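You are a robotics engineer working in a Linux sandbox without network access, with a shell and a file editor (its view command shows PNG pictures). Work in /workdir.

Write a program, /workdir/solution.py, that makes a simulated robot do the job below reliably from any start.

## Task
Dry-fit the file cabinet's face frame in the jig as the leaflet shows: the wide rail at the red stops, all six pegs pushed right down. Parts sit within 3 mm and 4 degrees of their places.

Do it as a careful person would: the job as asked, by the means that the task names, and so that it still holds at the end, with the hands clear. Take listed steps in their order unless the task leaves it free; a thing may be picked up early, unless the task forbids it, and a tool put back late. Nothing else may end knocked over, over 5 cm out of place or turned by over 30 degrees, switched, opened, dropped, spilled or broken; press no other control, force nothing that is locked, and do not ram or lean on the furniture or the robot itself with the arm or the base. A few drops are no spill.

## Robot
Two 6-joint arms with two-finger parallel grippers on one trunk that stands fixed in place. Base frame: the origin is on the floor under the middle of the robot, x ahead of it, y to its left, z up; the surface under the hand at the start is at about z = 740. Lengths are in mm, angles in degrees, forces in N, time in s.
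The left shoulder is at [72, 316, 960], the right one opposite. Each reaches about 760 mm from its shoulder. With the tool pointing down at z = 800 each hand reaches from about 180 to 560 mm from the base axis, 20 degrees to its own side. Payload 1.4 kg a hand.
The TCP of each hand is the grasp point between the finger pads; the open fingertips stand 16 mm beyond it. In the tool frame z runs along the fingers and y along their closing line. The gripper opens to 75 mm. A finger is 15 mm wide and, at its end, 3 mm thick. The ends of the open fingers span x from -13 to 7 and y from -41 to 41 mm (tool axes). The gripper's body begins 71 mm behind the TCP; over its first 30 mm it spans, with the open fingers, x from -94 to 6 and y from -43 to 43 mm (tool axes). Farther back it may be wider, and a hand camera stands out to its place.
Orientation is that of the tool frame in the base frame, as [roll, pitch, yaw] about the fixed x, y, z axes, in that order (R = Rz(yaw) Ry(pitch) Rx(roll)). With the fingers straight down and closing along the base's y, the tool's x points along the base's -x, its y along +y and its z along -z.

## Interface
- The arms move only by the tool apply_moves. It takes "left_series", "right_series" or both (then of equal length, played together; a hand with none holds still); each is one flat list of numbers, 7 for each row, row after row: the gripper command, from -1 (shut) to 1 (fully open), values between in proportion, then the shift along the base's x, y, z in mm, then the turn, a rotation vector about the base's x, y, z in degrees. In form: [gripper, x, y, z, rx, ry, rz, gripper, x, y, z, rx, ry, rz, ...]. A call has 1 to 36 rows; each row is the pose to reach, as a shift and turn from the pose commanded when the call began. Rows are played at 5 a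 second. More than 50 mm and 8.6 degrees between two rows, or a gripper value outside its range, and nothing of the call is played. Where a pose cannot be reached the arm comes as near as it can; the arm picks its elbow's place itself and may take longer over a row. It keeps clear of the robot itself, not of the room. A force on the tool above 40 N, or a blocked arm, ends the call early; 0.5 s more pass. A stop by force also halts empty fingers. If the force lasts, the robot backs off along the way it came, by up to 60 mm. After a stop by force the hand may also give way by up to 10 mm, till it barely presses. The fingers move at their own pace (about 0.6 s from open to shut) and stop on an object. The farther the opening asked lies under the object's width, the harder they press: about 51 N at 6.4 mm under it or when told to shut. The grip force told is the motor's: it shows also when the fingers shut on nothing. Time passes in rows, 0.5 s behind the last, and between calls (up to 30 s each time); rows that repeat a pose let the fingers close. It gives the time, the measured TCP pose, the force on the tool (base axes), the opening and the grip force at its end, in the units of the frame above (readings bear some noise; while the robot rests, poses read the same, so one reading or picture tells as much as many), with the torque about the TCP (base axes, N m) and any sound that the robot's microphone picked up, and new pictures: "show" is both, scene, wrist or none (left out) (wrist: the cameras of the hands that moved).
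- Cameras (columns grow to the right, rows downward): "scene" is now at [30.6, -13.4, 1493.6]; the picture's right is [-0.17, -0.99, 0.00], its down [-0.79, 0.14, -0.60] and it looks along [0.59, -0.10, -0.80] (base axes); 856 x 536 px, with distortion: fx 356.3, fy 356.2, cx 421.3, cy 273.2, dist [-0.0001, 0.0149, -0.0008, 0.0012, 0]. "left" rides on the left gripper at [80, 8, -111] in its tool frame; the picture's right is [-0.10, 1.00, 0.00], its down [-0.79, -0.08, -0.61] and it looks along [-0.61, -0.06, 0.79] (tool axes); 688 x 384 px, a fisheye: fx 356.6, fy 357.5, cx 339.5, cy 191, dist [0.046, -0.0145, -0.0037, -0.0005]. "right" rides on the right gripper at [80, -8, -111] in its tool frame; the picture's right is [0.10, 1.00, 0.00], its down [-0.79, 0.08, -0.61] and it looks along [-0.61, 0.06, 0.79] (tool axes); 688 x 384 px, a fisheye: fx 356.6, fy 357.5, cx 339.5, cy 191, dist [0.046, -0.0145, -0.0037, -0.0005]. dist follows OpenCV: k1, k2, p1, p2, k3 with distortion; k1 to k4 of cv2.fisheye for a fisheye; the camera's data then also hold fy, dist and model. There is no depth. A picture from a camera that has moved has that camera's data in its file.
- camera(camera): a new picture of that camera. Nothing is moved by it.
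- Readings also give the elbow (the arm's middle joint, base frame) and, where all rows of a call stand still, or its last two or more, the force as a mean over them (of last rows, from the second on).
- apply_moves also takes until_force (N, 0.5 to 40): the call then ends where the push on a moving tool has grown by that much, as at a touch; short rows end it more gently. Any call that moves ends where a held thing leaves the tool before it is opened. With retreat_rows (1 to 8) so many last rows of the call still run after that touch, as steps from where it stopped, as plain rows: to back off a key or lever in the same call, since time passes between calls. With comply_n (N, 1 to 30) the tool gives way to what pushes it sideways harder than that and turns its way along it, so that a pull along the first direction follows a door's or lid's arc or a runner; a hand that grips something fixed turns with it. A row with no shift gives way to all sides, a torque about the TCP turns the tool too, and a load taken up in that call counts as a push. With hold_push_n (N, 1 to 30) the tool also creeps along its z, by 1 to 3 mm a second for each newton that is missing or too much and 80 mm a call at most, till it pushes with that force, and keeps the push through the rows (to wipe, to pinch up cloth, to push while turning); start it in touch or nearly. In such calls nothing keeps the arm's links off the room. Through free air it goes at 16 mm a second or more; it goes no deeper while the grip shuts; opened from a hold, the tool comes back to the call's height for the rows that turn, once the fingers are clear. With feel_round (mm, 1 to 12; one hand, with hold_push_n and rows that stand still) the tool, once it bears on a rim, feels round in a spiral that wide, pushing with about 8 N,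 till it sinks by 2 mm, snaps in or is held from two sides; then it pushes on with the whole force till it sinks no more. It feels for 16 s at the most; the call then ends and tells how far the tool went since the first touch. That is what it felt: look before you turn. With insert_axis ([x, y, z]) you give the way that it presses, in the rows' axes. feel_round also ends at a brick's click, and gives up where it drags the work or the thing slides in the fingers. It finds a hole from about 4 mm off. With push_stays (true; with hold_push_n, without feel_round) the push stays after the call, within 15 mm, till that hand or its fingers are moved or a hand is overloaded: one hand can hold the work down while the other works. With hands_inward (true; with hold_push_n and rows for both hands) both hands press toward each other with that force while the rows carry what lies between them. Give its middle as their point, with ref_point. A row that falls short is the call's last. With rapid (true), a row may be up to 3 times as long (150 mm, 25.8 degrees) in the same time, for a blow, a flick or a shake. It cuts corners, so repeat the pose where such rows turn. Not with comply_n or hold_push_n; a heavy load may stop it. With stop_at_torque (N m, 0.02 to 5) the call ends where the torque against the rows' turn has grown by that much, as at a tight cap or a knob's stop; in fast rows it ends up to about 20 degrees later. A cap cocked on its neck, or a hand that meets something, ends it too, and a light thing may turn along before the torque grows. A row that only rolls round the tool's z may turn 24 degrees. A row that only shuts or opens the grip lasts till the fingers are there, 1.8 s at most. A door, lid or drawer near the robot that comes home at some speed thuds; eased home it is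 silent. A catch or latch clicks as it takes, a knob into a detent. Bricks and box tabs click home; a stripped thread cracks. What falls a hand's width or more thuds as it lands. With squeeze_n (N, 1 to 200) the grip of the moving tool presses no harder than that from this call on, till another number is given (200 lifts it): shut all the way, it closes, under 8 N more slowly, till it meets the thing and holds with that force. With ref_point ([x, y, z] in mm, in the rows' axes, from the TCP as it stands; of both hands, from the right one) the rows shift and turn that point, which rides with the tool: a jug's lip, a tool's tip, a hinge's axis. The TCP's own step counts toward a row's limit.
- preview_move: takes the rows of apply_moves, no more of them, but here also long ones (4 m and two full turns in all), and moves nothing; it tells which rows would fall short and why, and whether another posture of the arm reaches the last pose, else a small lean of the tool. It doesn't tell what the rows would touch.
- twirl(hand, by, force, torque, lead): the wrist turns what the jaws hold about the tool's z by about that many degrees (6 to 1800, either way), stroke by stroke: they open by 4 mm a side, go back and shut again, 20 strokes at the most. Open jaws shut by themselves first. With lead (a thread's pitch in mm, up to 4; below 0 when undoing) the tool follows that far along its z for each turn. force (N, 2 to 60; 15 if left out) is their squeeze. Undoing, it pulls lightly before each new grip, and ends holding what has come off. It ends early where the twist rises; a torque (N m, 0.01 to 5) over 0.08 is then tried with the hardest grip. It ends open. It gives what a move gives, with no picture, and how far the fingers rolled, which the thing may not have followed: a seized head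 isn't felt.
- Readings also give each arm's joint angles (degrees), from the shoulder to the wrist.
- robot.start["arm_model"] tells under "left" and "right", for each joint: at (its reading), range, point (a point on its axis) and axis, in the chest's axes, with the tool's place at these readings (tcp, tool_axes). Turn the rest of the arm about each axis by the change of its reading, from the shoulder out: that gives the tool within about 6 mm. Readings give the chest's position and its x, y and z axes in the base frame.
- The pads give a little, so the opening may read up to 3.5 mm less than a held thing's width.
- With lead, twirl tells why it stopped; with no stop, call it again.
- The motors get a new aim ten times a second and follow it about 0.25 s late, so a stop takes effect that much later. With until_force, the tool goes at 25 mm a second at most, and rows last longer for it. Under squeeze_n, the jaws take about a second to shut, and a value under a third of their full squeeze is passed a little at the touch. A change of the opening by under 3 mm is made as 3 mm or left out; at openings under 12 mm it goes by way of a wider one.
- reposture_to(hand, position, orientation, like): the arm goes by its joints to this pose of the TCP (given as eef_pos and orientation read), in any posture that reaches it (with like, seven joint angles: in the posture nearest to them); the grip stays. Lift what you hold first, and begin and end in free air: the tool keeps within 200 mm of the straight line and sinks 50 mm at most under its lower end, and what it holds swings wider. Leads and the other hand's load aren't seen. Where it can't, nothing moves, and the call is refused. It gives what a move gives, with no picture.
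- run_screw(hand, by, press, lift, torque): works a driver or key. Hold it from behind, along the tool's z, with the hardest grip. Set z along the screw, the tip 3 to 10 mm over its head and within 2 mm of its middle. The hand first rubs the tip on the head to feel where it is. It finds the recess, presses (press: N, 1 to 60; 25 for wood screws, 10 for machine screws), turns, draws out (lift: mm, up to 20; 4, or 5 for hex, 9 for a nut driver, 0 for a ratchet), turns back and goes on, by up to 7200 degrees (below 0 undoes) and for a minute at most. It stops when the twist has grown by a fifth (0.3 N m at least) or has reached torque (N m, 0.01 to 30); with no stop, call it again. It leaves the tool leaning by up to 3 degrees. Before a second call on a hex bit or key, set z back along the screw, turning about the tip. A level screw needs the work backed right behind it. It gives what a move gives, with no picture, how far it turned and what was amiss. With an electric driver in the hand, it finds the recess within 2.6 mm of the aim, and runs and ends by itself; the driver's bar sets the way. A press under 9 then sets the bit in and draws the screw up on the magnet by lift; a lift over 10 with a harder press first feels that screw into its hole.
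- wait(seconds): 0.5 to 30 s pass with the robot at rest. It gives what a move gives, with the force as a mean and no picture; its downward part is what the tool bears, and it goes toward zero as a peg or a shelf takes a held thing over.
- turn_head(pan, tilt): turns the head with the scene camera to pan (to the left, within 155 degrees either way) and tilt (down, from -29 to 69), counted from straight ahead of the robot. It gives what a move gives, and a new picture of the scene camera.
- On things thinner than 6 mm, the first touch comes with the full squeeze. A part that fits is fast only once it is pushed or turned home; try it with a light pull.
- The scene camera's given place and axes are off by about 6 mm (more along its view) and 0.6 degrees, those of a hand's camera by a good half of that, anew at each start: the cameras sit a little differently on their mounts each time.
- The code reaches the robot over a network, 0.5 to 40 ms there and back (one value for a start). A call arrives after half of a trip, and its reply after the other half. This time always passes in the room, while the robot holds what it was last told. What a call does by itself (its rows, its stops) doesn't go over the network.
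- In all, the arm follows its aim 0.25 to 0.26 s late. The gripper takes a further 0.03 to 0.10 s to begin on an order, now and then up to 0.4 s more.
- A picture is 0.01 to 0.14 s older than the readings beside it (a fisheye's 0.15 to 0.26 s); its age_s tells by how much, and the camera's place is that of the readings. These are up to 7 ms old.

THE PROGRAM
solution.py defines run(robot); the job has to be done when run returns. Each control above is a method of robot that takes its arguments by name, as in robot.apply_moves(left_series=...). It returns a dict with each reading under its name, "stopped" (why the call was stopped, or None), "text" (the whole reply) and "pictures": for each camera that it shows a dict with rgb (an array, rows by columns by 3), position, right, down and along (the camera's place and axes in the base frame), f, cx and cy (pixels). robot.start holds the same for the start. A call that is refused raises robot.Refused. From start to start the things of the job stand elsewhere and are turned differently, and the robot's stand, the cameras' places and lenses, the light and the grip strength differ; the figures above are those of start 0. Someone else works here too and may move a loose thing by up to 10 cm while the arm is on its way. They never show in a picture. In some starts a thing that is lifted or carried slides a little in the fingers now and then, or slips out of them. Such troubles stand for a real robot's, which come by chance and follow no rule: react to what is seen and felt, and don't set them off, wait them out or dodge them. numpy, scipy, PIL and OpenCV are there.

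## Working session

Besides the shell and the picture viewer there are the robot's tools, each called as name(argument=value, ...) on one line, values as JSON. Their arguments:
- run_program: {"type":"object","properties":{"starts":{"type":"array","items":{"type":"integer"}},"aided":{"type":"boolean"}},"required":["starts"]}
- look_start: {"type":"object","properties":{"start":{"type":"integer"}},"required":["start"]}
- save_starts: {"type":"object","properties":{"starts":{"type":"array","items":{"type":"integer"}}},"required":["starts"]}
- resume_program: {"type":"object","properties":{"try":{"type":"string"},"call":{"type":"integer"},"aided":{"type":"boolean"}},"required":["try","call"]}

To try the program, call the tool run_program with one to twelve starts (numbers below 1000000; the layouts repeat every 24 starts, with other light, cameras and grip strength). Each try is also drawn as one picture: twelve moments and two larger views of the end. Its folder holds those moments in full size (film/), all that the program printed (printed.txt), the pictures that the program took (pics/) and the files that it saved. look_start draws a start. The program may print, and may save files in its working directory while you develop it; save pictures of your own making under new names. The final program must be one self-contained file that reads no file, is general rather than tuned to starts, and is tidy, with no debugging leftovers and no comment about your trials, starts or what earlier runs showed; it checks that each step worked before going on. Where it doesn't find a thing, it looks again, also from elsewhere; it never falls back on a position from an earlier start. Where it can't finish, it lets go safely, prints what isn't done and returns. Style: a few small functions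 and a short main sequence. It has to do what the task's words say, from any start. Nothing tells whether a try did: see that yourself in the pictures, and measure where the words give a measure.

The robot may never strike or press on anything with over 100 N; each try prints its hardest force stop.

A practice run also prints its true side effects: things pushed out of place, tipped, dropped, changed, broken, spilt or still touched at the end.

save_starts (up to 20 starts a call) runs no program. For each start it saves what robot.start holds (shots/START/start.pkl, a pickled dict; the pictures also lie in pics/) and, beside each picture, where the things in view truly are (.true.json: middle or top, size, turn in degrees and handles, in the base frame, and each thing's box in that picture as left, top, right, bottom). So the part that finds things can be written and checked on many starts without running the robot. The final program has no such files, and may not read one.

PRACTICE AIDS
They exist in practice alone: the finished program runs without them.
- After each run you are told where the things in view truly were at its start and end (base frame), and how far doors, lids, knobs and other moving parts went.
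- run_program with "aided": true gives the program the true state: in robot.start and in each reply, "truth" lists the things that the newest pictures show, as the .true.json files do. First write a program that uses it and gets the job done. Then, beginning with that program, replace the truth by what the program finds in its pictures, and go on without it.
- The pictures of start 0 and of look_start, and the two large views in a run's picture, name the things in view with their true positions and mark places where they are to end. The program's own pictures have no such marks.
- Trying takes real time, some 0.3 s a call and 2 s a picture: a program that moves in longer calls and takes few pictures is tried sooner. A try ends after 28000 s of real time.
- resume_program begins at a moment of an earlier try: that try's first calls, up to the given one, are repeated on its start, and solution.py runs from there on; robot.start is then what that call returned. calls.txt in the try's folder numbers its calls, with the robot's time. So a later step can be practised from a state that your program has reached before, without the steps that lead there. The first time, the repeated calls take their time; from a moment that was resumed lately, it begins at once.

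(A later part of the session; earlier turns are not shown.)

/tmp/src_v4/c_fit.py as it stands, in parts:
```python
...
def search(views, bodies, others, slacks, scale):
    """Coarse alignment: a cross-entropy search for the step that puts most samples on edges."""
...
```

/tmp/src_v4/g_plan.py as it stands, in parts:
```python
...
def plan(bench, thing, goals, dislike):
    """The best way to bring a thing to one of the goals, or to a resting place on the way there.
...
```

run_program(starts=[242,244,247,249,250,251,252,253,254,255,256,263])

```text
start 242: the program ran to its end; ended at 911 s after 507 calls; force stops 0; side effects: none; picture: runs/029_start242/film.png
truly, at the start (base frame, mm): maple stile middle [445.0, 345.0, 750.0], turned 0.0 degrees; maple stile middle [432.0, -300.0, 750.0], turned -2.0 degrees; wide maple rail middle [419.0, 416.0, 749.0], turned -92.0 degrees; narrow maple rail middle [462.0, -397.0, 749.0], turned -89.0 degrees; narrow maple rail middle [503.0, -486.0, 749.0], turned -95.0 degrees; walnut peg middle [242.0, 565.0, 760.0], turned 17.0 degrees; walnut peg middle [324.0, 583.0, 760.0], turned 83.0 degrees; walnut peg middle [379.0, 505.0, 766.0], turned -90.0 degrees; walnut peg middle [419.0, 466.0, 746.0], turned 3.0 degrees; walnut peg middle [463.0, 505.0, 766.0], turned -90.0 degrees; walnut peg middle [505.0, 505.0, 766.0], turned -90.0 degrees
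truly, at the end (base frame, mm): maple stile middle [251.0, 20.0, 762.0], turned -90.0 degrees; maple stile middle [613.0, 20.0, 762.0], turned -90.0 degrees; wide maple rail middle [432.0, 228.0, 761.0], turned -90.0 degrees; narrow maple rail middle [432.0, -81.0, 761.0], turned -90.0 degrees; narrow maple rail middle [432.0, -194.0, 761.0], turned -90.0 degrees; walnut peg middle [613.0, -194.0, 772.0], turned 155.0 degrees; walnut peg middle [613.0, -81.0, 772.0], turned 107.0 degrees; walnut peg middle [251.0, -81.0, 772.0], turned 163.0 degrees; walnut peg middle [251.0, 228.0, 772.0], turned 11.0 degrees; walnut peg middle [613.0, 228.0, 772.0], turned -90.0 degrees; walnut peg middle [251.0, -194.0, 772.0], turned -101.0 degrees; plywood partition middle [375.0, -840.0, 794.0], turned -90.0 degrees
Starting over with a new look: the left arm stopped: stopped in row 8 (left hand): the arm was blocked (hand on something outside); the commanded pose is now the measured one
The face frame is fitted and pegged.

start 244: the program ran to its end; ended at 755 s after 445 calls; force stops 0; side effects: none; picture: runs/029_start244/film.png
truly, at the start (base frame, mm): maple stile middle [481.0, 400.0, 750.0], turned 0.0 degrees; maple stile middle [554.0, -267.0, 750.0], turned -2.0 degrees; wide maple rail middle [459.0, 479.0, 749.0], turned -92.0 degrees; narrow maple rail middle [480.0, -338.0, 749.0], turned -92.0 degrees; narrow maple rail middle [502.0, -449.0, 749.0], turned -77.0 degrees; walnut peg middle [315.0, 639.0, 760.0], turned 150.0 degrees; walnut peg middle [514.0, 610.0, 760.0], turned -140.0 degrees; walnut peg middle [429.0, 555.0, 766.0], turned -90.0 degrees; walnut peg middle [471.0, 555.0, 766.0], turned -90.0 degrees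; walnut peg middle [513.0, 555.0, 766.0], turned -90.0 degrees; walnut peg middle [555.0, 555.0, 766.0], turned -90.0 degrees
truly, at the end (base frame, mm): maple stile middle [301.0, 70.0, 762.0], turned -90.0 degrees; maple stile middle [663.0, 70.0, 762.0], turned -90.0 degrees; wide maple rail middle [481.0, 278.0, 761.0], turned -90.0 degrees; narrow maple rail middle [481.0, -31.0, 761.0], turned -90.0 degrees; narrow maple rail middle [481.0, -144.0, 761.0], turned -90.0 degrees; walnut peg middle [663.0, -144.0, 772.0], turned -60.0 degrees; walnut peg middle [663.0, -31.0, 772.0], turned 179.0 degrees; walnut peg middle [301.0, 278.0, 772.0], turned 141.0 degrees; walnut peg middle [301.0, -144.0, 772.0], turned 36.0 degrees; walnut peg middle [663.0, 278.0, 772.0], turned -90.0 degrees; walnut peg middle [300.0, -31.0, 772.0], turned 134.0 degrees; plywood partition middle [425.0, -790.0, 794.0], turned -90.0 degrees
The face frame is fitted and pegged.

start 247: the program ran to its end; ended at 921 s after 493 calls; force stops 0; side effects: none; picture: runs/029_start247/film.png
truly, at the start (base frame, mm): maple stile middle [431.0, 333.0, 750.0], turned 1.0 degrees; maple stile middle [448.0, -305.0, 750.0], turned 1.0 degrees; wide maple rail middle [414.0, 434.0, 749.0], turned -89.0 degrees; narrow maple rail middle [398.0, -384.0, 749.0], turned -88.0 degrees; narrow maple rail middle [381.0, -495.0, 749.0], turned -105.0 degrees; walnut peg middle [268.0, 576.0, 760.0], turned 27.0 degrees; walnut peg middle [287.0, 505.0, 766.0], turned -90.0 degrees; walnut peg middle [329.0, 505.0, 766.0], turned -90.0 degrees; walnut peg middle [371.0, 505.0, 766.0], turned -90.0 degrees; walnut peg middle [413.0, 505.0, 766.0], turned -90.0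 degrees; walnut peg middle [455.0, 505.0, 766.0], turned -90.0 degrees
truly, at the end (base frame, mm): maple stile middle [201.0, 20.0, 762.0], turned -90.0 degrees; maple stile middle [563.0, 20.0, 762.0], turned -90.0 degrees; wide maple rail middle [381.0, 228.0, 761.0], turned -90.0 degrees; narrow maple rail middle [382.0, -81.0, 761.0], turned -90.0 degrees; narrow maple rail middle [381.0, -194.0, 761.0], turned -90.0 degrees; walnut peg middle [563.0, -81.0, 772.0], turned -21.0 degrees; walnut peg middle [562.0, 228.0, 772.0], turned 60.0 degrees; walnut peg middle [201.0, 228.0, 772.0], turned -121.0 degrees; walnut peg middle [201.0, -81.0, 772.0], turned -132.0 degrees; walnut peg middle [562.0, -194.0, 772.0], turned 20.0 degrees; walnut peg middle [200.0, -193.0, 772.0], turned 31.0 degrees; plywood partition middle [325.0, -840.0, 794.0], turned -90.0 degrees; thin back panel middle [405.0, -780.0, 791.0], turned 0.0 degrees
The face frame is fitted and pegged.

start 249: the program ran to its end; ended at 883 s after 483 calls; force stops 0; side effects: none; picture: runs/029_start249/film.png
truly, at the start (base frame, mm): maple stile middle [490.0, 252.0, 750.0], turned 1.0 degrees; maple stile middle [433.0, -418.0, 750.0], turned 0.0 degrees; wide maple rail middle [430.0, 325.0, 749.0], turned -90.0 degrees; narrow maple rail middle [396.0, -480.0, 749.0], turned -92.0 degrees; narrow maple rail middle [488.0, -604.0, 749.0], turned -100.0 degrees; walnut peg middle [347.0, 466.0, 760.0], turned -175.0 degrees; walnut peg middle [234.0, 391.0, 760.0], turned 176.0 degrees; walnut peg middle [379.0, 405.0, 766.0], turned -90.0 degrees; walnut peg middle [445.0, 375.0, 760.0], turned 58.0 degrees; walnut peg middle [463.0, 405.0, 766.0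], turned -90.0 degrees; walnut peg middle [505.0, 405.0, 766.0], turned -90.0 degrees
truly, at the end (base frame, mm): maple stile middle [251.0, -80.0, 762.0], turned -90.0 degrees; maple stile middle [613.0, -80.0, 762.0], turned -90.0 degrees; wide maple rail middle [431.0, 128.0, 761.0], turned -90.0 degrees; narrow maple rail middle [431.0, -181.0, 761.0], turned -90.0 degrees; narrow maple rail middle [431.0, -294.0, 761.0], turned -90.0 degrees; walnut peg middle [612.0, -181.0, 772.0], turned 11.0 degrees; walnut peg middle [250.0, -181.0, 772.0], turned -39.0 degrees; walnut peg middle [613.0, -294.0, 772.0], turned 70.0 degrees; walnut peg middle [251.0, 127.0, 772.0], turned 148.0 degrees; walnut peg middle [613.0, 129.0, 772.0], turned -92.0 degrees; walnut peg middle [250.0, -295.0, 772.0], turned 129.0 degrees
The face frame is fitted and pegged.

start 250: the program ran to its end; ended at 968 s after 549 calls; force stops 0; side effects: none; picture: runs/029_start250/film.png
truly, at the start (base frame, mm): maple stile middle [591.0, 246.0, 750.0], turned 0.0 degrees; maple stile middle [530.0, -399.0, 750.0], turned -2.0 degrees; wide maple rail middle [488.0, 311.0, 749.0], turned -89.0 degrees; narrow maple rail middle [523.0, -489.0, 749.0], turned -83.0 degrees; narrow maple rail middle [576.0, -606.0, 749.0], turned -87.0 degrees; walnut peg middle [410.0, 471.0, 760.0], turned -138.0 degrees; walnut peg middle [387.0, 405.0, 766.0], turned -90.0 degrees; walnut peg middle [429.0, 405.0, 766.0], turned -90.0 degrees; walnut peg middle [477.0, 377.0, 760.0], turned -116.0 degrees; walnut peg middle [513.0, 405.0, 766.0], turned -90.0 degrees; walnut peg middle [555.0, 405.0, 766.0], turned -90.0 degrees
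truly, at the end (base frame, mm): maple stile middle [301.0, -80.0, 762.0], turned -90.0 degrees; maple stile middle [663.0, -80.0, 762.0], turned -90.0 degrees; wide maple rail middle [481.0, 128.0, 761.0], turned -90.0 degrees; narrow maple rail middle [482.0, -181.0, 761.0], turned -90.0 degrees; narrow maple rail middle [482.0, -294.0, 761.0], turned -90.0 degrees; walnut peg middle [663.0, -181.0, 772.0], turned 151.0 degrees; walnut peg middle [301.0, -181.0, 772.0], turned -106.0 degrees; walnut peg middle [300.0, -294.0, 772.0], turned 23.0 degrees; walnut peg middle [301.0, 128.0, 772.0], turned -31.0 degrees; walnut peg middle [663.0, -294.0, 772.0], turned -71.0 degrees; walnut peg middle [663.0, 128.0, 772.0], turned 166.0 degrees
Starting over with a new look: the left arm stopped: stopped in row 21 (left hand): the held thing left the tool; the commanded pose is now the measured one
The face frame is fitted and pegged.

start 251: the program ran to its end; ended at 901 s after 518 calls; force stops 0; side effects: none; picture: runs/029_start251/film.png
truly, at the start (base frame, mm): maple stile middle [587.0, 342.0, 750.0], turned -3.0 degrees; maple stile middle [486.0, -304.0, 750.0], turned 4.0 degrees; wide maple rail middle [544.0, 415.0, 749.0], turned -90.0 degrees; narrow maple rail middle [490.0, -379.0, 749.0], turned -89.0 degrees; narrow maple rail middle [474.0, -476.0, 749.0], turned 79.0 degrees; walnut peg middle [280.0, 495.0, 760.0], turned -86.0 degrees; walnut peg middle [373.0, 533.0, 760.0], turned 158.0 degrees; walnut peg middle [429.0, 505.0, 766.0], turned -90.0 degrees; walnut peg middle [491.0, 473.0, 760.0], turned -40.0 degrees; walnut peg middle [513.0, 505.0, 766.0], turned -90.0 degrees; walnut peg middle [555.0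, 505.0, 766.0], turned -90.0 degrees
truly, at the end (base frame, mm): maple stile middle [301.0, 20.0, 762.0], turned -90.0 degrees; maple stile middle [663.0, 20.0, 762.0], turned -90.0 degrees; wide maple rail middle [481.0, 228.0, 761.0], turned -90.0 degrees; narrow maple rail middle [482.0, -81.0, 761.0], turned -90.0 degrees; narrow maple rail middle [482.0, -194.0, 761.0], turned 90.0 degrees; walnut peg middle [301.0, -81.0, 772.0], turned 154.0 degrees; walnut peg middle [663.0, -80.0, 772.0], turned -63.0 degrees; walnut peg middle [301.0, -194.0, 772.0], turned 169.0 degrees; walnut peg middle [301.0, 228.0, 772.0], turned 53.0 degrees; walnut peg middle [663.0, -193.0, 772.0], turned 178.0 degrees; walnut peg middle [663.0, 229.0, 772.0], turned -138.0 degrees
The face frame is fitted and pegged.

start 252: the program ran to its end; ended at 808 s after 433 calls; force stops 0; side effects: none; picture: runs/029_start252/film.png
truly, at the start (base frame, mm): maple stile middle [437.0, 331.0, 750.0], turned 1.0 degrees; maple stile middle [459.0, -310.0, 750.0], turned 0.0 degrees; wide maple rail middle [376.0, 422.0, 749.0], turned -88.0 degrees; narrow maple rail middle [376.0, -386.0, 749.0], turned -93.0 degrees; narrow maple rail middle [388.0, -492.0, 749.0], turned -97.0 degrees; walnut peg middle [273.0, 554.0, 760.0], turned 98.0 degrees; walnut peg middle [250.0, 478.0, 760.0], turned -23.0 degrees; walnut peg middle [329.0, 505.0, 766.0], turned -90.0 degrees; walnut peg middle [371.0, 505.0, 766.0], turned -90.0 degrees; walnut peg middle [413.0, 505.0, 766.0], turned -90.0 degrees; walnut peg middle [455.0, 505.0, 766.0], turned -90.0 degrees
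truly, at the end (base frame, mm): maple stile middle [201.0, 20.0, 762.0], turned -90.0 degrees; maple stile middle [563.0, 20.0, 762.0], turned -90.0 degrees; wide maple rail middle [382.0, 228.0, 761.0], turned -90.0 degrees; narrow maple rail middle [382.0, -80.0, 761.0], turned -90.0 degrees; narrow maple rail middle [381.0, -193.0, 761.0], turned -90.0 degrees; walnut peg middle [563.0, -80.0, 772.0], turned 41.0 degrees; walnut peg middle [200.0, 228.0, 772.0], turned 87.0 degrees; walnut peg middle [563.0, 228.0, 772.0], turned -59.0 degrees; walnut peg middle [200.0, -193.0, 772.0], turned -141.0 degrees; walnut peg middle [201.0, -81.0, 772.0], turned -160.0 degrees; walnut peg middle [562.0, -194.0, 772.0], turned 0.0 degrees; plywood partition middle [325.0, -840.0, 794.0], turned -90.0 degrees; thin back panel middle [405.0, -780.0, 791.0], turned 0.0 degrees
The face frame is fitted and pegged.

start 253: the program ran to its end; ended at 765 s after 429 calls; force stops 0; side effects: none; picture: runs/029_start253/film.png
truly, at the start (base frame, mm): maple stile middle [583.0, 431.0, 750.0], turned -2.0 degrees; maple stile middle [543.0, -205.0, 750.0], turned -1.0 degrees; wide maple rail middle [445.0, 524.0, 749.0], turned -88.0 degrees; narrow maple rail middle [506.0, -283.0, 749.0], turned -87.0 degrees; narrow maple rail middle [472.0, -374.0, 749.0], turned -84.0 degrees; walnut peg middle [251.0, 665.0, 760.0], turned 171.0 degrees; walnut peg middle [387.0, 605.0, 766.0], turned -90.0 degrees; walnut peg middle [429.0, 605.0, 766.0], turned -90.0 degrees; walnut peg middle [471.0, 605.0, 766.0], turned -90.0 degrees; walnut peg middle [513.0, 605.0, 766.0], turned -90.0 degrees; walnut peg middle [555.0, 605.0, 766.0], turned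 -90.0 degrees; thin back panel middle [505.0, -680.0, 791.0], turned 0.0 degrees; plywood partition middle [425.0, -740.0, 794.0], turned -90.0 degrees
truly, at the end (base frame, mm): maple stile middle [301.0, 120.0, 762.0], turned -90.0 degrees; maple stile middle [663.0, 120.0, 762.0], turned -90.0 degrees; wide maple rail middle [482.0, 328.0, 761.0], turned -90.0 degrees; narrow maple rail middle [482.0, 19.0, 761.0], turned -90.0 degrees; narrow maple rail middle [481.0, -94.0, 761.0], turned -90.0 degrees; walnut peg middle [663.0, -94.0, 772.0], turned 80.0 degrees; walnut peg middle [663.0, 19.0, 772.0], turned -141.0 degrees; walnut peg middle [301.0, 19.0, 772.0], turned -140.0 degrees; walnut peg middle [301.0, 328.0, 772.0], turned 121.0 degrees; walnut peg middle [301.0, -94.0, 772.0], turned 169.0 degrees; walnut peg middle [663.0, 328.0, 772.0], turned -90.0 degrees; plywood partition middle [425.0, -740.0, 794.0], turned -90.0 degrees; right grooved side middle [425.0, -800.0, 794.0], turned -90.0 degrees; thin back panel middle [505.0, -680.0, 791.0], turned 0.0 degrees
The face frame is fitted and pegged.

start 254: the program ran to its end; ended at 1022 s after 553 calls; force stops 0; side effects: none; picture: runs/029_start254/film.png
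truly, at the start (base frame, mm): maple stile middle [513.0, 248.0, 750.0], turned 3.0 degrees; maple stile middle [509.0, -418.0, 750.0], turned 1.0 degrees; wide maple rail middle [492.0, 334.0, 749.0], turned -92.0 degrees; narrow maple rail middle [516.0, -484.0, 749.0], turned -91.0 degrees; narrow maple rail middle [546.0, -577.0, 749.0], turned -79.0 degrees; walnut peg middle [303.0, 493.0, 760.0], turned -28.0 degrees; walnut peg middle [513.0, 476.0, 760.0], turned 56.0 degrees; walnut peg middle [429.0, 405.0, 766.0], turned -90.0 degrees; walnut peg middle [471.0, 405.0, 766.0], turned -90.0 degrees; walnut peg middle [513.0, 405.0, 766.0], turned -90.0 degrees; walnut peg middle [555.0, 405.0, 766.0], turned -90.0 degrees
truly, at the end (base frame, mm): maple stile middle [301.0, -80.0, 762.0], turned -90.0 degrees; maple stile middle [663.0, -80.0, 762.0], turned -90.0 degrees; wide maple rail middle [481.0, 128.0, 761.0], turned -90.0 degrees; narrow maple rail middle [482.0, -181.0, 761.0], turned -90.0 degrees; narrow maple rail middle [482.0, -294.0, 761.0], turned -90.0 degrees; walnut peg middle [663.0, -181.0, 772.0], turned -103.0 degrees; walnut peg middle [663.0, -294.0, 772.0], turned -135.0 degrees; walnut peg middle [301.0, 128.0, 772.0], turned -90.0 degrees; walnut peg middle [663.0, 128.0, 772.0], turned -146.0 degrees; walnut peg middle [301.0, -182.0, 772.0], turned -20.0 degrees; walnut peg middle [300.0, -295.0, 772.0], turned -107.0 degrees
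Starting over with a new look: the right arm stopped: stopped in row 6 (right hand): the held thing left the tool; the commanded pose is now the measured one
Starting over with a new look: the right arm stopped: stopped in row 1 (right hand): the held thing left the tool; the commanded pose is now the measured one
Starting over with a new look: the right arm stopped: stopped in row 7 (right hand): the held thing left the tool; the commanded pose is now the measured one
Starting over with a new look: no hand can move the stile from where it is
The face frame is fitted and pegged.

start 255: the program ran to its end; ended at 779 s after 436 calls; force stops 0; side effects: none; picture: runs/029_start255/film.png
truly, at the start (base frame, mm): maple stile middle [486.0, 384.0, 750.0], turned 0.0 degrees; maple stile middle [477.0, -251.0, 750.0], turned 1.0 degrees; wide maple rail middle [422.0, 462.0, 749.0], turned -92.0 degrees; narrow maple rail middle [415.0, -341.0, 749.0], turned -97.0 degrees; narrow maple rail middle [581.0, -432.0, 749.0], turned -93.0 degrees; walnut peg middle [236.0, 562.0, 760.0], turned -76.0 degrees; walnut peg middle [204.0, 627.0, 760.0], turned -29.0 degrees; walnut peg middle [379.0, 555.0, 766.0], turned -90.0 degrees; walnut peg middle [407.0, 528.0, 760.0], turned 105.0 degrees; walnut peg middle [458.0, 530.0, 760.0], turned 62.0 degrees; walnut peg middle [505.0, 555.0, 766.0], turned -90.0 degrees; thin back panel middle [455.0, -730.0, 791.0], turned 0.0 degrees
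truly, at the end (base frame, mm): maple stile middle [251.0, 70.0, 762.0], turned -90.0 degrees; maple stile middle [613.0, 70.0, 762.0], turned -90.0 degrees; wide maple rail middle [432.0, 278.0, 761.0], turned -90.0 degrees; narrow maple rail middle [432.0, -31.0, 761.0], turned -90.0 degrees; narrow maple rail middle [432.0, -144.0, 761.0], turned -90.0 degrees; walnut peg middle [613.0, -30.0, 772.0], turned -127.0 degrees; walnut peg middle [613.0, -144.0, 772.0], turned 171.0 degrees; walnut peg middle [612.0, 278.0, 772.0], turned 21.0 degrees; walnut peg middle [250.0, 278.0, 772.0], turned 173.0 degrees; walnut peg middle [251.0, -31.0, 772.0], turned 41.0 degrees; walnut peg middle [251.0, -144.0, 772.0], turned 169.0 degrees; plywood partition middle [375.0, -790.0, 794.0], turned -90.0 degrees; thin back panel middle [455.0, -730.0, 791.0], turned 0.0 degrees; right grooved side middle [375.0, -850.0, 794.0], turned -90.0 degrees
The face frame is fitted and pegged.

start 256: the program ran to its end; ended at 985 s after 541 calls; force stops 0; side effects: none; picture: runs/029_start256/film.png
truly, at the start (base frame, mm): maple stile middle [671.0, 225.0, 750.0], turned 178.0 degrees; maple stile middle [546.0, -407.0, 750.0], turned 2.0 degrees; wide maple rail middle [446.0, 328.0, 749.0], turned -95.0 degrees; narrow maple rail middle [443.0, -507.0, 749.0], turned -95.0 degrees; narrow maple rail middle [502.0, -594.0, 749.0], turned 88.0 degrees; walnut peg middle [289.0, 444.0, 760.0], turned 154.0 degrees; walnut peg middle [466.0, 461.0, 760.0], turned 7.0 degrees; walnut peg middle [429.0, 405.0, 766.0], turned -90.0 degrees; walnut peg middle [471.0, 405.0, 766.0], turned -90.0 degrees; walnut peg middle [513.0, 405.0, 766.0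], turned -90.0 degrees; walnut peg middle [555.0, 405.0, 766.0], turned -90.0 degrees
truly, at the end (base frame, mm): maple stile middle [301.0, -80.0, 762.0], turned -90.0 degrees; maple stile middle [663.0, -80.0, 762.0], turned -90.0 degrees; wide maple rail middle [482.0, 129.0, 761.0], turned -90.0 degrees; narrow maple rail middle [482.0, -181.0, 761.0], turned -90.0 degrees; narrow maple rail middle [481.0, -294.0, 761.0], turned 90.0 degrees; walnut peg middle [662.0, -294.0, 772.0], turned 93.0 degrees; walnut peg middle [663.0, -181.0, 772.0], turned 118.0 degrees; walnut peg middle [301.0, 128.0, 772.0], turned -90.0 degrees; walnut peg middle [663.0, 129.0, 772.0], turned -140.0 degrees; walnut peg middle [301.0, -181.0, 772.0], turned -20.0 degrees; walnut peg middle [300.0, -294.0, 772.0], turned -109.0 degrees
Starting over with a new look: the stile is not where it was
The face frame is fitted and pegged.

start 263: the program ran to its end; ended at 958 s after 502 calls; force stops 0; side effects: none; picture: runs/029_start263/film.png
truly, at the start (base frame, mm): maple stile middle [435.0, 235.0, 750.0], turned 0.0 degrees; maple stile middle [446.0, -404.0, 750.0], turned -4.0 degrees; wide maple rail middle [376.0, 316.0, 749.0], turned -87.0 degrees; narrow maple rail middle [404.0, -500.0, 749.0], turned -90.0 degrees; narrow maple rail middle [414.0, -591.0, 749.0], turned -90.0 degrees; walnut peg middle [171.0, 428.0, 760.0], turned 104.0 degrees; walnut peg middle [287.0, 405.0, 766.0], turned -90.0 degrees; walnut peg middle [329.0, 405.0, 766.0], turned -90.0 degrees; walnut peg middle [371.0, 405.0, 766.0], turned -90.0 degrees; walnut peg middle [413.0, 405.0, 766.0], turned -90.0 degrees; walnut peg middle [455.0, 405.0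, 766.0], turned -90.0 degrees
truly, at the end (base frame, mm): maple stile middle [201.0, -80.0, 762.0], turned -90.0 degrees; maple stile middle [563.0, -80.0, 762.0], turned -90.0 degrees; wide maple rail middle [383.0, 128.0, 761.0], turned -90.0 degrees; narrow maple rail middle [382.0, -181.0, 761.0], turned -90.0 degrees; narrow maple rail middle [382.0, -294.0, 761.0], turned -90.0 degrees; walnut peg middle [201.0, -294.0, 772.0], turned 164.0 degrees; walnut peg middle [563.0, -295.0, 772.0], turned 110.0 degrees; walnut peg middle [201.0, -181.0, 772.0], turned -125.0 degrees; walnut peg middle [563.0, -182.0, 772.0], turned -28.0 degrees; walnut peg middle [563.0, 127.0, 772.0], turned 59.0 degrees; walnut peg middle [201.0, 128.0, 772.0], turned -124.0 degrees
The face frame is fitted and pegged.
```

```bash
cd /workdir; /tmp/sum runs/029*; grep -n -B40 -A30 "^STOP" runs/029_start242/log.txt | cut -c1-220 | grep -v -E "anchors|^[0-9]+.(left_|right_|time)" | head -90
```

```text
== runs/029_start242: 507 911.0 s tips 11 nudges 1 plans 15 | The face frame is fitted and pegged.
the left arm stopped: stopped in row 8 (left hand): the arm was blocked (hand on something outside); the commanded pose is now the measured on
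== runs/029_start244: 445 754.8 s tips 10 nudges 1 plans 14 | The face frame is fitted and pegged.
== runs/029_start247: 493 920.8 s tips 10 nudges 2 plans 14 | The face frame is fitted and pegged.
== runs/029_start249: 483 883.0 s tips 10 nudges 1 plans 15 | The face frame is fitted and pegged.
== runs/029_start250: 549 968.4 s tips 12 nudges 1 plans 17 | The face frame is fitted and pegged.
the left arm stopped: stopped in row 21 (left hand): the held thing left the tool; the commanded pose is now the measured one call 267
== runs/029_start251: 518 901.2 s tips 13 nudges 1 plans 15 | The face frame is fitted and pegged.
== runs/029_start252: 433 808.1 s tips 10 nudges 1 plans 13 | The face frame is fitted and pegged.
== runs/029_start253: 429 764.6 s tips 10 nudges 1 plans 13 | The face frame is fitted and pegged.
== runs/029_start254: 553 1021.6 s tips 10 nudges 1 plans 19 | The face frame is fitted and pegged.
the right arm stopped: stopped in row 6 (right hand): the held thing left the tool; the commanded pose is now the measured one call 60
the right arm stopped: stopped in row 1 (right hand): the held thing left the tool; the commanded pose is now the measured one call 82
the right arm stopped: stopped in row 7 (right hand): the held thing left the tool; the commanded pose is now the measured one call 100
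no hand can move the stile from where it is call 139
== runs/029_start255: 436 779.3 s tips 10 nudges 1 plans 13 | The face frame is fitted and pegged.
== runs/029_start256: 541 984.9 s tips 10 nudges 1 plans 18 | The face frame is fitted and pegged.
the stile is not where it was call 19
== runs/029_start263: 502 958.5 s tips 10 nudges 2 plans 14 | The face frame is fitted and pegged.
687-r 34 lag [-0.45 -0.1 0.34 -0.18 0.15 0.1 ] F [0.4 2.4 -4. ] 74.9 [162. -522. 985.]
688-r 2 lag [0.29 0.45 -1.09 -0.05 0.13 -0.06] F [-0.1 5.2 -4. ] 74.9 [131. -539. 999.]
689-route [0.03]
690-l 28 lag [0.77 -0.67 0.54 0.19 0.16 0.12] F [-1.1 -3.3 3.2] 28.4 [317. 588. 816.]
692- target 0.95 [1.66 -0.38 0.12 0. 0. 0. ]
693-look left [-7.58 12.33 10.62 -0.29 -2.25 2.17] jig 0.59/37 holder 0.85/95 stile 0.75/28 wide r 0.83/27 peg 1.00/7 peg* 0.99/43
694- pic 49
695-l 2 lag [0.19 -0.64 -0.16 -0.15 -0.01 -0.11] F [-1.5 -2.9 1.8] 28.4 [318. 589. 804.]
696-l 2 lag [1.08 0.2 1.44 -0.06 -0.14 0.01] F [-0.4 -0.2 1.3] 28.4 [320. 590. 792.]
697-l 2 lag [1.61 0.34 1.54 -0.14 -0.34 -0.03] F [-0.7 -0.2 2. ] 28.4 [320. 589. 780.]
698-l 1 lag [0.95 -0.02 1.01 -0.29 -0.09 -0.01] F [-0.4 -0.6 1.5] 28.4 [318. 588. 775.]
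699-l 2 lag [0.95 -0.02 0.61 -0.35 -0.09 -0.08] F [-0.7 -1. 1.8] 10.9 [318. 588. 775.]
700-gripped [0.4 0.23 1.03 0.24 -0.14 0.05] 10.9
701-l 6 lag [-1.49 -1.5 -4.05 -0.32 0.11 0.2 ] F [-0.4 -1.6 0.7] 10.9 [317. 587. 811.]
702-route [0.02]
703-l 34 lag [-0.31 0.3 1.53 -0.09 -0.16 -0.04] F [-6.1 3.1 0.8] 10.9 [556. 44. 834.]
704-l 7 lag [2.62 0.15 4.09 -0.34 -0.21 0.23] F [1.8 -0.2 -0.6] 10.9 [610. -71. 841.]
705-l 2 lag [1.31 0.82 2.93 -0.12 -0.05 0.14] F [9.5 -5.5 -1.1] 10.9 [608. -71. 830.]
707- target 0.97 [-2.5 2.03 2.31 0.19 0.24 -0.01]
708-look left [-8.77 2.61 8.33 -3.52 -0.69 1.99] jig 0.79/19 stile 0.81/54 narrow 0.89/29 narrow 0.91/31 peg 0.76/16 peg* 0.97/30
709- pic 50
710-tip [1.38 1.13 1.83 1.83] [-1.8 -2.14 -0. ]
711-l 6 lag [1.22 0.74 4.22 -0.54 -0.03 0.12] F [0.7 0.3 0. ] 10.9 [609. -75. 825.]
712-l 2 lag [1.01 -0.15 1.12 -0.23 0.41 0.3 ] F [-8.9 7.3 -0.1] 10.9 [608. -77. 815.]
713-l 1 lag [1.54 0.28 3.53 -0.5 0.01 0.2 ] F [11.4 -6.8 -1.1] 10.9 [608. -75. 811.]
714-l 1 lag [0.63 -0.29 3.34 -0.55 -0.1 0.2 ] F [-10.1 8.2 2.9] 10.9 [607. -76. 808.]
715- over [0.79 0.5 0.21 0.15 0.2 -0. ]
716-l 6 lag [19.88 -11.76 42.17 -3.59 -5.19 0.05] F [3.5 -3.5 4.4] 10.9 [607. -74. 802.]
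717- push [0.64 -1.74 -16.97 -0.65 -0.58 0.18]
718-l 4 lag [30.7 0.59 39.49 -2.7 -6.78 2.04] F [1.6 1.9 3.7] 10.6 [604. -80. 798.]
719- pull [4.14 4.29 -12.76 -0.04 -0.47 1.12]
720-l 7 lag [26.11 -6.43 33.9 -2.85 -6.47 0.88] F [3.3 -1.5 1.9] 10.6 [608. -75. 793.]
721- up [1.76 1.82 -7.6 -0.68 -0. 0.56]
722-l 3 lag [20.9 -12.79 34.52 -3.48 -5.8 -0.12] F [5.8 -3.4 1. ] 10.9 [610. -73. 787.]
723- in [-0.23 -1.13 -1.89 -0.79 0.13 0.11]
724-l 24 lag [14.5 -8.63 28.82 -2.81 -3.98 -0.03] F [5.7 -2.2 0.7] 10.6 [611. -74. 786.]
725- swing 3 [-1.34 -0.12 -1.35 -0.08 0.4 0.14]
726-l 8 lag [46.17 -29.98 78.76 -8.09 -11.61 -0.25] F [4.8 -2. 0.1] 10.6 [612. -74. 787.]
727:STOP time_s: 809.5
744-left joints allow a turn about the tool's z of: [110.0, -120.0]
745-chest position: [-0.1, 0.2, 959.9]
746-chest axes:
747-TROUBLE the left arm stopped: stopped in row 8 (left hand): the arm was blocked (hand on something outside); the commanded pose is now the measured one call 455
748-l 6 lag [-3.63 2.09 -10.23 0.6 0.69 -0.08] F [12. -6.9 -3.8] 10.6 [608. -72. 816.]
749-route [0.03]
750-l 28 lag [-2.86 2.16 -1.21 0.21 0.39 -0.09] F [-6.8 4.5 1.2] 10.6 [453. 97. 834.]
751-l 2 lag [-1.7 1.09 -0.87 0.22 0.4 -0.09] F [2. 0.4 4.7] 10.6 [454. 97. 824.]
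752-l 2 lag [-1.6 1.09 -0.57 0.17 0.43 -0.17] F [0.4 -0.5 1.6] 10.6 [454. 97. 813.]
753-l 2 lag [-1.98 1.21 -0.17 0.19 0.53 -0.22] F [1.1 -0.4 1.3] 10.6 [454. 97. 801.]
754-l 2 lag [-2. 1.12 -0.27 0.19 0.6 -0.27] F [0.3 0.2 1.9] 10.6 [454. 97. 789.]
755-l 3 lag [8.19 -4.55 12.66 -1.17 -2.33 -0.15] F [-3.6 1.7 7.1] 10.6 [452. 97. 783.]
756-lowered [2.04 -0.61 1.67 -0.29 -0.28 -0.07]
757-l 2 lag [-0.91 0.77 0.82 0.13 0.01 0.15] F [-0.5 1.4 0.6] 10.9 [453. 97. 784.]
```

```bash
cd /workdir; /tmp/lq runs/029_start254/log.txt | cut -c1-170 | head -120
```

```text
find_bar stile 0.98 0 [508.45 -417.74 740. 0. 0. 0.93] rivals [('stil', 0, 0.98), ('stil', 0, 0.72), ('wide', 0, 0.66), ('narr', 0
find_bar narrow rail 0.95 0 [545.74 -577.04 740. 0. 0. 10.84] rivals [('narr', 0, 0.95)]
find_bar stile 0.94 0 [512.92 246.82 740. 0. 0. 2.98] rivals [('stil', 0, 0.94), ('stil', 0, 0.69), ('narr', 0, 0.72)]
find_bar narrow rail 0.89 0 [515.63 -484.2 740. 0. 0. -0.7 ] rivals [('wide', 0, 0.66), ('narr', 0, 0.89)]
find_bar wide rail 0.8 0 [492.35 333. 740. 0. 0. -1.79] rivals [('wide', 0, 0.8)]
find_holder 0.98 p1
look right jig 0.89/183 holder 0.70/16 stile 0.99/53 stile 0.96/60 wide p2
look left jig 0.91/212 holder 0.85/100 stile 0.91/44 stile 0.84/122 wi p3
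look left jig 1.00/52 holder 0.72/115 stile 0.95/122 wide r 0.68/45 p4
survey
TODO 11 call 15
plan stile [513.02 247.19 740. ] 0.06 0 place 0 7 0.03 0.03 to [300.64 -80.25 752.5 ] tool [0.26 0.01 -0.97] [-0. -0.26 -0.97]
 target 0.95 [0.93 0.03 0.21 -0. -0. -0.13]
look left jig 0.90/341 holder 0.92/102 stile 0.98/113 wide r 0.84/57 n p5
gripped [0.72 0.15 0.87 -0.06 -0.1 0.19] 37.6
 target 0.93 [0.22 0.21 -0.03 -0.52 -0.03 0.42]
look left jig 0.91/262 holder 0.86/32 stile 0.96/172 wide r 0.73/25 na p6
tip [0. 0.2 0.6 0.8] [3.5 -0.02 0. ]
 over [0.36 -0.89 1.92 -0.11 -0.21 -0.16]
 push [1.24 -0.2 -1.71 -0.12 -0.01 0.1 ]
 pull [-8.21 -2. 0.49 -0.45 1.32 -0.33]
 up [-3.96 -1.29 0.6 -0.23 -0.29 -0.36]
 in [-1.32 0.36 1.05 -0.14 -0.29 -0.06]
 home [-1.13 -0.05 1.72 -0.34 -0.39 -0.04]
look left jig 0.76/188 stile 0.86/72 narrow 0.85/14 narrow 0.79/17 p7
examine 0.94 [0.55 -0.43 -0.47 0.01 -0.13 0.02] p8
TODO 10 call 48
plan stile [508.57 -417.72 740. ] 1.56 1 place 6 7 0.19 1.37 to [651.09 -80.44 769. ] tool [0. 0. -1.] [0.5 -0. -0.87]
 target 1.0 [-0.11 0. -0.2 -0. 0. -0.13]
look right jig 0.91/272 holder 0.99/54 stile 0.92/132 wide r 0.80/57 na p9
gripped [-0.46 0.7 2. 0.25 0.03 -0.19] 37.8
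right joints allow a turn about the tool's z of: [140.0, -100.0]
TROUBLE the right arm stopped: stopped in row 6 (right hand): the held thing left the tool; the commanded pose is now the measured p10
look right jig 0.98/66 narrow 0.98/40 narrow 0.99/66 p11
find_bar stile 0.96 0 [505.74 -416.27 740. 0. 0. 0.92] rivals [('stil', 0, 0.96), ('stil', 2, 0.84), ('stil', 2, 0.75), ('stil', 0
survey
TODO 10 call 70
plan stile [505.74 -416.27 740. ] 1.42 1 place 6 7 0.11 1.31 to [651.09 -80.44 769. ] tool [0. 0. -1.] [0.5 -0. -0.87]
 target 0.98 [-0.11 -0.01 -0.24 -0. 0. -0.15]
look right jig 0.92/265 holder 0.99/54 stile 0.91/132 wide r 0.80/57 na p12
gripped [0.43 0.38 0.52 -0.07 -0.16 -0.1 ] 37.8
right joints allow a turn about the tool's z of: [140.0, -100.0]
TROUBLE the right arm stopped: stopped in row 1 (right hand): the held thing left the tool; the commanded pose is now the measured
find_bar stile 0.97 0 [502.91 -416.95 740. 0. 0. 1.04] rivals [('stil', 0, 0.97), ('stil', 2, 0.82), ('stil', 0, 0.69), ('stil', 2 p13
survey
TODO 10 call 89
plan stile [502.91 -416.95 740. ] 1.44 1 place 6 7 0.1 1.34 to [651.09 -80.44 769. ] tool [0. 0. -1.] [0.5 -0. -0.87]
 target 0.97 [0.2 -0.04 -0.18 -0. 0. -0.11]
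look right jig 0.91/264 holder 0.99/54 stile 0.91/132 wide r 0.80/57 na p14
gripped [-0.84 -0.63 1.64 0.4 0.01 -0.19] 37.8
right joints allow a turn about the tool's z of: [140.0, -100.0]
TROUBLE the right arm stopped: stopped in row 7 (right hand): the held thing left the tool; the commanded pose is now the measured p15
look right jig 0.96/71 narrow 0.98/48 narrow 0.99/59 p16
find_bar stile 0.91 0 [500.43 -416.07 740. 0. 0. 0.97] rivals [('stil', 0, 0.91), ('stil', 0, 0.91), ('stil', 2, 0.78), ('stil', 2
survey
TODO 10 call 110
plan stile [500.43 -416.07 740. ] 1.39 1 place 6 7 0.26 1.13 to [651.09 -80.44 769. ] tool [0. 0. -1.] [0.5 -0. -0.87]
 target 1.0 [0.26 -0.05 -0.17 0. 0. -0.09]
look right jig 0.92/276 holder 0.99/54 stile 0.91/132 wide r 0.80/57 na p17
gripped [-0.25 -0.3 -0.32 0.16 -0.05 0.07] 37.8
 target 0.71 [0.13 -0.47 -0.38 -0.43 0.06 -0.22]
look right jig 0.86/136 holder 0.98/54 stile 0.91/125 wide r 0.80/57 na p18
lowered [0.5 1.49 -1.37 0.24 -0.03 0.09]
look right jig 0.65/163 holder 0.64/17 stile 0.86/34 wide r 0.96/29 peg p19
examine 0.92 [-6.11 0.31 3.26 -0.05 13.52 -0.09] p20
TODO 10 call 139
plan stile [656.53 -80.14 755.76] inf 0 place 0 7 inf inf to [662.64 -80.44 752.5 ] tool [-0.2 0.5 -0.84] [0. 0.5 -0.87]
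TROUBLE no hand can move the stile from where it is call 139 p21
look right jig 0.52/142 holder 0.78/30 wide r 0.98/32 peg 1.00/7 peg 0. p22
find_bar stile 0.94 0 [656.13 -79.98 755.96 -10.6 10.88 -89.48] rivals [('stil', 0, 0.7), ('stil', 0, 0.94), ('stil', 2, 0.69), ('
survey
TODO 10 call 148
nudge [-11.73 -12.07] [1. -0. 0.] 13.97 30 50 5 0.0
look right jig 0.89/41 holder 0.53/10 stile 0.82/125 wide r 0.91/35 peg p23
nudged [7.08 -1.1 3.99 0.07 -1.59 -0.44]
look right jig 0.67/163 holder 0.62/18 stile 0.87/34 wide r 0.98/29 peg p24
examine 0.95 [0.74 0.68 -0.91 0.17 -0.23 0.15] p25
TODO 9 call 171
plan wide rail [492.37 333.39 740. ] 0.06 0 place 0 1 0.03 0.03 to [481.75 127.65 752.5 ] tool [0.26 -0.01 -0.97] [0.26 -0. -0.97]
 target 1.0 [1.9 -0.29 -0.35 -0. 0. -0.08]
look left jig 0.84/248 holder 0.80/74 stile 0.97/143 stile 0.90/132 na p26
gripped [0.95 -0.3 0.39 -0.1 -0.23 0.08] 49.8
 target 0.81 [-1.47 0.06 0.12 0.04 -0.08 0.08]
look left jig 0.86/221 holder 0.66/23 stile 0.97/160 stile 0.91/120 na p27
tip [0. 0.2 0.6 0.8] [0.01 3.5 -0. ]
 over [0.37 0.14 -0.51 0.2 0.55 0.08]
 push [3.3 -2.13 -5.33 0.01 -1.06 -0.03]
 pull [2.33 -6.24 -3.46 -0.95 -1.01 -0.18]
 up [1.67 -2.38 -4.51 0.14 -1.06 -0.18]
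 in [1.26 -1.29 -4.69 0.43 -1.06 -0.11]
 swing 3 [-1.24 -0.62 0.85 0.03 -0.46 -0.2 ]
 home [-0.74 -0.35 1.74 -0.07 -0.56 -0.13]
look left jig 0.94/97 holder 0.76/54 stile 0.77/98 stile 0.46/56 peg 1 p28
examine 0.89 [0.95 -0.02 -0.25 1.27 -0.01 -0.06] p29
TODO 8 call 205
plan narrow rail [515.6 -484.23 740. ] 0.07 1 place 0 1 0.04 0.03 to [481.58 -181.15 752.5 ] tool [0.26 -0. -0.97] [0.26 -0. -0.97
 target 1.0 [-0.07 0.14 -0.09 0. -0. 0.02]
look right jig 0.84/267 holder 0.98/54 stile 0.97/183 stile 0.89/120 wi p30
gripped [-0.64 -0.26 0.57 0.11 0.04 -0.13] 37.8
 target 0.7 [-0.1 0.03 0.21 -0.01 0.17 -0.13]
look right jig 0.87/224 holder 0.99/54 stile 0.91/90 stile 0.90/109 wid p31
tip [0. 0.2 0.6 0.8] [-0.01 3.5 0. ]
 over [-0.05 0.08 0.98 0. 0.12 -0.08]
 push [3.65 -0.05 -7.05 0.13 -0.86 0.03]
 pull [3.54 -6.05 -3.45 -1.33 -0.73 -0.02]
 up [3.43 -1.5 -3.94 0.22 -0.84 -0.08]
 in [2.53 0.26 -3.55 0.31 -0.74 0.14]
 swing 3 [-1.34 0.67 1.41 0.43 0.08 -0.01]
 home [-0.75 0.18 2.09 0.45 -0.12 -0.01]
look right jig 0.86/168 stile 0.74/105 stile 0.70/113 wide r 0.99/46 na p32
examine 0.94 [1.28 -0.38 -0.57 -0.04 -0. -0.04] p33
TODO 7 call 238
plan narrow rail [545.82 -577.48 740. ] 0.2 1 place 0 1 0.13 0.07 to [481.52 -294.45 752.5 ] tool [0.49 0.09 -0.87] [0.5 -0. -0.87
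 target 1.0 [0.84 -2.02 0.09 -0. 0. -0.03]
look right jig 0.84/272 holder 0.99/54 stile 0.87/139 stile 0.84/108 wi p34
gripped [-1.46 0.26 1.29 0.09 0.38 -0.23] 37.8
 target 0.81 [-1. -0.16 0.63 -0.03 0.05 -0.12]
look right jig 0.84/209 holder 0.99/54 stile 0.88/116 stile 0.83/100 wi p35
tip [0. 0.2 0.6 0.8] [-0.01 3.5 0. ]
```

```bash
cd /workdir; sed -n '/TODO 10 call 48/,/TODO 10 call 139/p' runs/029_start254/log.txt | grep -E "^(r|l) [0-9]+ lag|gripped|TROUBLE|grip_force|^plan|target|right_gripper" | cut -c1-150 | grep -A8 -E "^gripped" ; python - <<'E'
import glob,re,numpy as np
L=[]
for f in glob.glob('/workdir/runs/02[3-9]*/log.txt'):
    ls=open(f).read().split('\n')
    for i,l in enumerate(ls):
        m=re.match(r'[lr] \d+ lag \[([^\]]*)\]',l)
        if m:
            v=np.array(m.group(1).split(),float);L.append((np.linalg.norm(v[:3]),np.linalg.norm(v[3:]),ls[i+1].startswith('STOP') and 'blocked' in ''.join(ls[i+1:i+30]),f))
L.sort(reverse=True)
for l in L[:25]: print(l)
print([l for l in L if l[2]])
print(np.histogram([l[0] for l in L],[30,40,50,60,70,80,90,100,200]))
E
```

```text
gripped [-0.46 0.7 2. 0.25 0.03 -0.19] 37.8
r 7 lag [0.29 0.83 -15.81 0.25 0.08 -0. ] F [-2.2 0.2 0.1] 0.0 [491. -419. 789.]
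left_grip_force: 0.0
right_gripper_width: 0.0
right_grip_force: 40.5
TROUBLE the right arm stopped: stopped in row 6 (right hand): the held thing left the tool; the commanded pose is now the measured one call 60
r 1 lag [-0.14 0.1 1.2 0.14 -0.03 -0.1 ] F [-5.3 3.1 -2.4] 0.0 [489. -420. 787.]
r 2 lag [-0.84 0.3 -0.1 0.14 -0.03 -0.1 ] F [-0.3 0. -0.1] 18.1 [488. -420. 786.]
r 8 lag [-1.98 0.66 -5.51 0.06 0.41 0. ] F [0.3 -0.1 -1.1] 18.1 [486. -419. 830.]
--
gripped [0.43 0.38 0.52 -0.07 -0.16 -0.1 ] 37.8
r 7 lag [-1.57 -0.08 -4.59 0.22 0.27 -0.2 ] F [13.1 -3. -2.5] 29.8 [486. -418. 801.]
r 34 lag [-108.35 -304.67 -48.73 -28.56 17.73 70.59] F [-0.4 -0.8 -0.9] 0.0 [485. -417. 802.]
left_grip_force: 0.1
right_gripper_width: 0.0
right_grip_force: 43.5
TROUBLE the right arm stopped: stopped in row 1 (right hand): the held thing left the tool; the commanded pose is now the measured one call 82
r 1 lag [-0.77 -0.51 2.07 0.04 -0.27 -0.1 ] F [-8.5 2. -0.7] 0.0 [486. -418. 803.]
r 2 lag [1.43 -0.21 2.27 -0.04 -0.47 0. ] F [-1.8 1.8 0.7] 18.1 [488. -418. 803.]
--
gripped [-0.84 -0.63 1.64 0.4 0.01 -0.19] 37.8
r 8 lag [-0.76 0.59 -14.35 0.31 0.58 0.1 ] F [-0.4 0.6 0.1] 0.0 [485. -417. 790.]
left_grip_force: 0.0
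right_gripper_width: 0.0
right_grip_force: 38.7
TROUBLE the right arm stopped: stopped in row 7 (right hand): the held thing left the tool; the commanded pose is now the measured one call 100
r 1 lag [-1.68 -0.6 -0.2 -0.07 0.25 0.01] F [6.2 -1.6 -2.1] 0.0 [481. -415. 786.]
r 2 lag [-1.38 -0.8 0.5 0.03 0.26 -0.08] F [0.2 -0.7 0. ] 18.1 [481. -415. 786.]
r 8 lag [-1.61 -0. -5.8 0.06 0.42 0. ] F [-0.2 -0.2 -1.3] 18.1 [479. -415. 831.]
--
gripped [-0.25 -0.3 -0.32 0.16 -0.05 0.07] 37.8
r 8 lag [-1.8 1.64 -9.74 0.39 0.62 0.1 ] F [13.8 -4. -4. ] 37.8 [501. -415. 797.]
r 34 lag [-8.18 -3.19 -7.42 -0.82 1.77 0.15] F [-5.8 -1.5 -1.8] 37.8 [546. -176. 838.]
r 10 lag [-8.61 -3.44 -10.9 -0.67 2.24 0.39] F [3. 1.3 -2.2] 37.8 [642. -80. 843.]
r 2 lag [-8.69 -3.39 -9.44 -0.97 2.29 0.27] F [-9.2 -3.7 -1.4] 37.8 [642. -80. 835.]
 target 0.71 [0.13 -0.47 -0.38 -0.43 0.06 -0.22]
r 2 lag [-10.07 -3.47 -11.64 -1.06 2.68 0.13] F [2. 1. -2.3] 37.8 [639. -80. 819.]
r 2 lag [-9.9 -3.05 -11.54 -1.09 2.73 0.08] F [-1. -0.9 -0.3] 37.8 [640. -80. 807.]
r 2 lag [-8.98 -1.77 -9.74 -0.9 2.43 0.23] F [4.8 1.5 0.2] 37.8 [641. -79. 797.]
(np.float64(327.01398181117577), np.float64(78.1855140035544), False, '/workdir/runs/029_start254/log.txt')
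(np.float64(217.73229686934368), np.float64(51.27566381822863), False, '/workdir/runs/027_start14/log.txt')
(np.float64(215.29594259994775), np.float64(36.9431603953966), False, '/workdir/runs/025_start23/log.txt')
(np.float64(215.29594259994775), np.float64(36.9431603953966), False, '/workdir/runs/025_start23/log.txt')
(np.float64(215.24529100540155), np.float64(36.94648833109853), False, '/workdir/runs/025_start23/log.txt')
(np.float64(215.24239359382713), np.float64(36.9431603953966), False, '/workdir/runs/025_start23/log.txt')
(np.float64(215.2370623289586), np.float64(36.94648833109853), False, '/workdir/runs/025_start23/log.txt')
(np.float64(215.23246293252328), np.float64(36.95903272543805), False, '/workdir/runs/025_start23/log.txt')
(np.float64(215.23246293252328), np.float64(36.95903272543805), False, '/workdir/runs/025_start23/log.txt')
(np.float64(215.22946777799737), np.float64(36.94648833109853), False, '/workdir/runs/025_start23/log.txt')
(np.float64(215.22946777799737), np.float64(36.94648833109853), False, '/workdir/runs/025_start23/log.txt')
(np.float64(215.22946777799737), np.float64(36.94648833109853), False, '/workdir/runs/025_start23/log.txt')
(np.float64(215.22423794730926), np.float64(36.959245122161256), False, '/workdir/runs/025_start23/log.txt')
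(np.float64(215.2217528504031), np.float64(36.959245122161256), False, '/workdir/runs/025_start23/log.txt')
(np.float64(215.21663690337695), np.float64(36.95591562930082), False, '/workdir/runs/025_start23/log.txt')
(np.float64(215.21663690337695), np.float64(36.94648833109853), False, '/workdir/runs/025_start23/log.txt')
(np.float64(215.1578241663547), np.float64(36.95903272543805), False, '/workdir/runs/025_start23/log.txt')
(np.float64(215.10666028740255), np.float64(36.85477445325097), False, '/workdir/runs/025_start23/log.txt')
(np.float64(215.10666028740255), np.float64(36.85477445325097), False, '/workdir/runs/025_start23/log.txt')
(np.float64(215.0749587934402), np.float64(36.94559242995028), False, '/workdir/runs/025_start23/log.txt')
(np.float64(189.11785611094473), np.float64(11.74525010376535), False, '/workdir/runs/025_start23/log.txt')
(np.float64(185.62722510450885), np.float64(6.981983958732647), False, '/workdir/runs/027_start11/log.txt')
(np.float64(98.84817044336228), np.float64(14.113660049753216), False, '/workdir/runs/029_start244/log.txt')
(np.float64(96.09165884716529), np.float64(14.15283363853331), True, '/workdir/runs/029_start242/log.txt')
(np.float64(93.76139984023276), np.float64(13.898784119483258), False, '/workdir/runs/025_start19/log.txt')
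[(np.float64(96.09165884716529), np.float64(14.15283363853331), True, '/workdir/runs/029_start242/log.txt')]
(array([180,  87,  22,   9,  10,  11,   5,   2]), array([ 30,  40,  50,  60,  70,  80,  90, 100, 200]))
```

```bash
cd /workdir; python - <<'E'
import glob,re,numpy as np
n=0
for f in sorted(glob.glob('/workdir/runs/0[12]*/log.txt')):
    ls=open(f).read().split('\n');plan=None;g=None
    for i,l in enumerate(ls):
        if l.startswith('plan'): plan=l
        if l.startswith('gripped'): g=i;n+=1
        if l.startswith('TROUBLE') and 'left the tool' in l and g:
            mv=[x for x in ls[g:i] if re.match(r'[lr] \d+ lag',x)]
            p0=[x for x in ls[:g] if re.match(r'[lr] \d+ lag',x)][-1]
            print(f[14:-8],plan[5:45],re.search(r'tool (\[[^\]]*\])',plan) and re.search(r'tool (\[[^\]]*\])',plan).group(1),'tcp',p0[p0.rindex('['):],'calls after',len(mv),re.search(r'row \d+',l).group(0),mv[-1][mv[-1].rindex('['):])
print(n)
E
```

```text
021_start19 stile [381.51 -105.18 752.5 ] 0.74 1 pla [-0.23 0.44 -0.87] tcp [380. -106. 773.] calls after 5 row 2 [555. -27. 814.]
021_start6 wide rail [368.14 416.34 740. ] 0.06 0 p [0.26 0.01 -0.97] tcp [370. 416. 762.] calls after 2 row 6 [419. 385. 796.]
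021_start6 narrow rail [395.06 -533.41 740. ] 0.06  [0.26 -0.02 -0.97] tcp [395. -533. 761.] calls after 2 row 12 [455. -407. 820.]
021_start7 stile [432.88 350.01 740. ] 0.68 0 place [0.26 0. -0.97] tcp [432. 350. 760.] calls after 2 row 8 [428. 341. 813.]
021_start7 wide rail [416.37 451.6 740. ] 0.06 0 pl [0.26 0. -0.97] tcp [416. 451. 759.] calls after 1 row 5 [418. 452. 787.]
025_start19 stile [423.11 292.02 740. ] 0.76 0 place [0.26 0.01 -0.97] tcp [423. 291. 763.] calls after 1 row 7 [429. 292. 803.]
025_start23 peg [413.02 397.37 766.01] 0.9 0 place 2 [-0.06 -0.34 -0.94] tcp [413. 397. 785.] calls after 2 row 23 [293. 72. 833.]
027_start11 narrow rail [474.1 -481.22 740. ] 0.06 1 [0.25 -0.05 -0.97] tcp [473. -482. 760.] calls after 2 row 8 [479. -382. 808.]
027_start14 stile [508.79 -418.45 740. ] 1.53 1 plac [0. 0. -1.] tcp [487. -419. 756.] calls after 2 row 16 [491. -303. 826.]
027_start18 stile [417.68 -64.8 752.5 ] 0.85 0 place [0.21 -0.45 -0.87] tcp [417. -67. 774.] calls after 1 row 8 [421. -71. 809.]
027_start18 stile [412.81 -62.96 752.5 ] 0.85 0 plac [0.21 -0.45 -0.87] tcp [412. -63. 772.] calls after 1 row 7 [416. -68. 805.]
027_start18 wide rail [393.1 255.12 760.47] 0.03 0 p [0.15 0.12 -0.98] tcp [394. 256. 780.] calls after 2 row 12 [420. 268. 827.]
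029_start250 peg [427.26 404.11 780.01] 0.82 0 place  [0. 0. -1.] tcp [425. 406. 800.] calls after 2 row 21 [400. 275. 835.]
029_start254 stile [508.57 -417.72 740. ] 1.56 1 plac [0. 0. -1.] tcp [489. -419. 758.] calls after 1 row 6 [491. -419. 789.]
029_start254 stile [505.74 -416.27 740. ] 1.42 1 plac [0. 0. -1.] tcp [486. -417. 760.] calls after 2 row 1 [485. -417. 802.]
029_start254 stile [502.91 -416.95 740. ] 1.44 1 plac [0. 0. -1.] tcp [484. -417. 759.] calls after 1 row 7 [485. -417. 790.]
596
```

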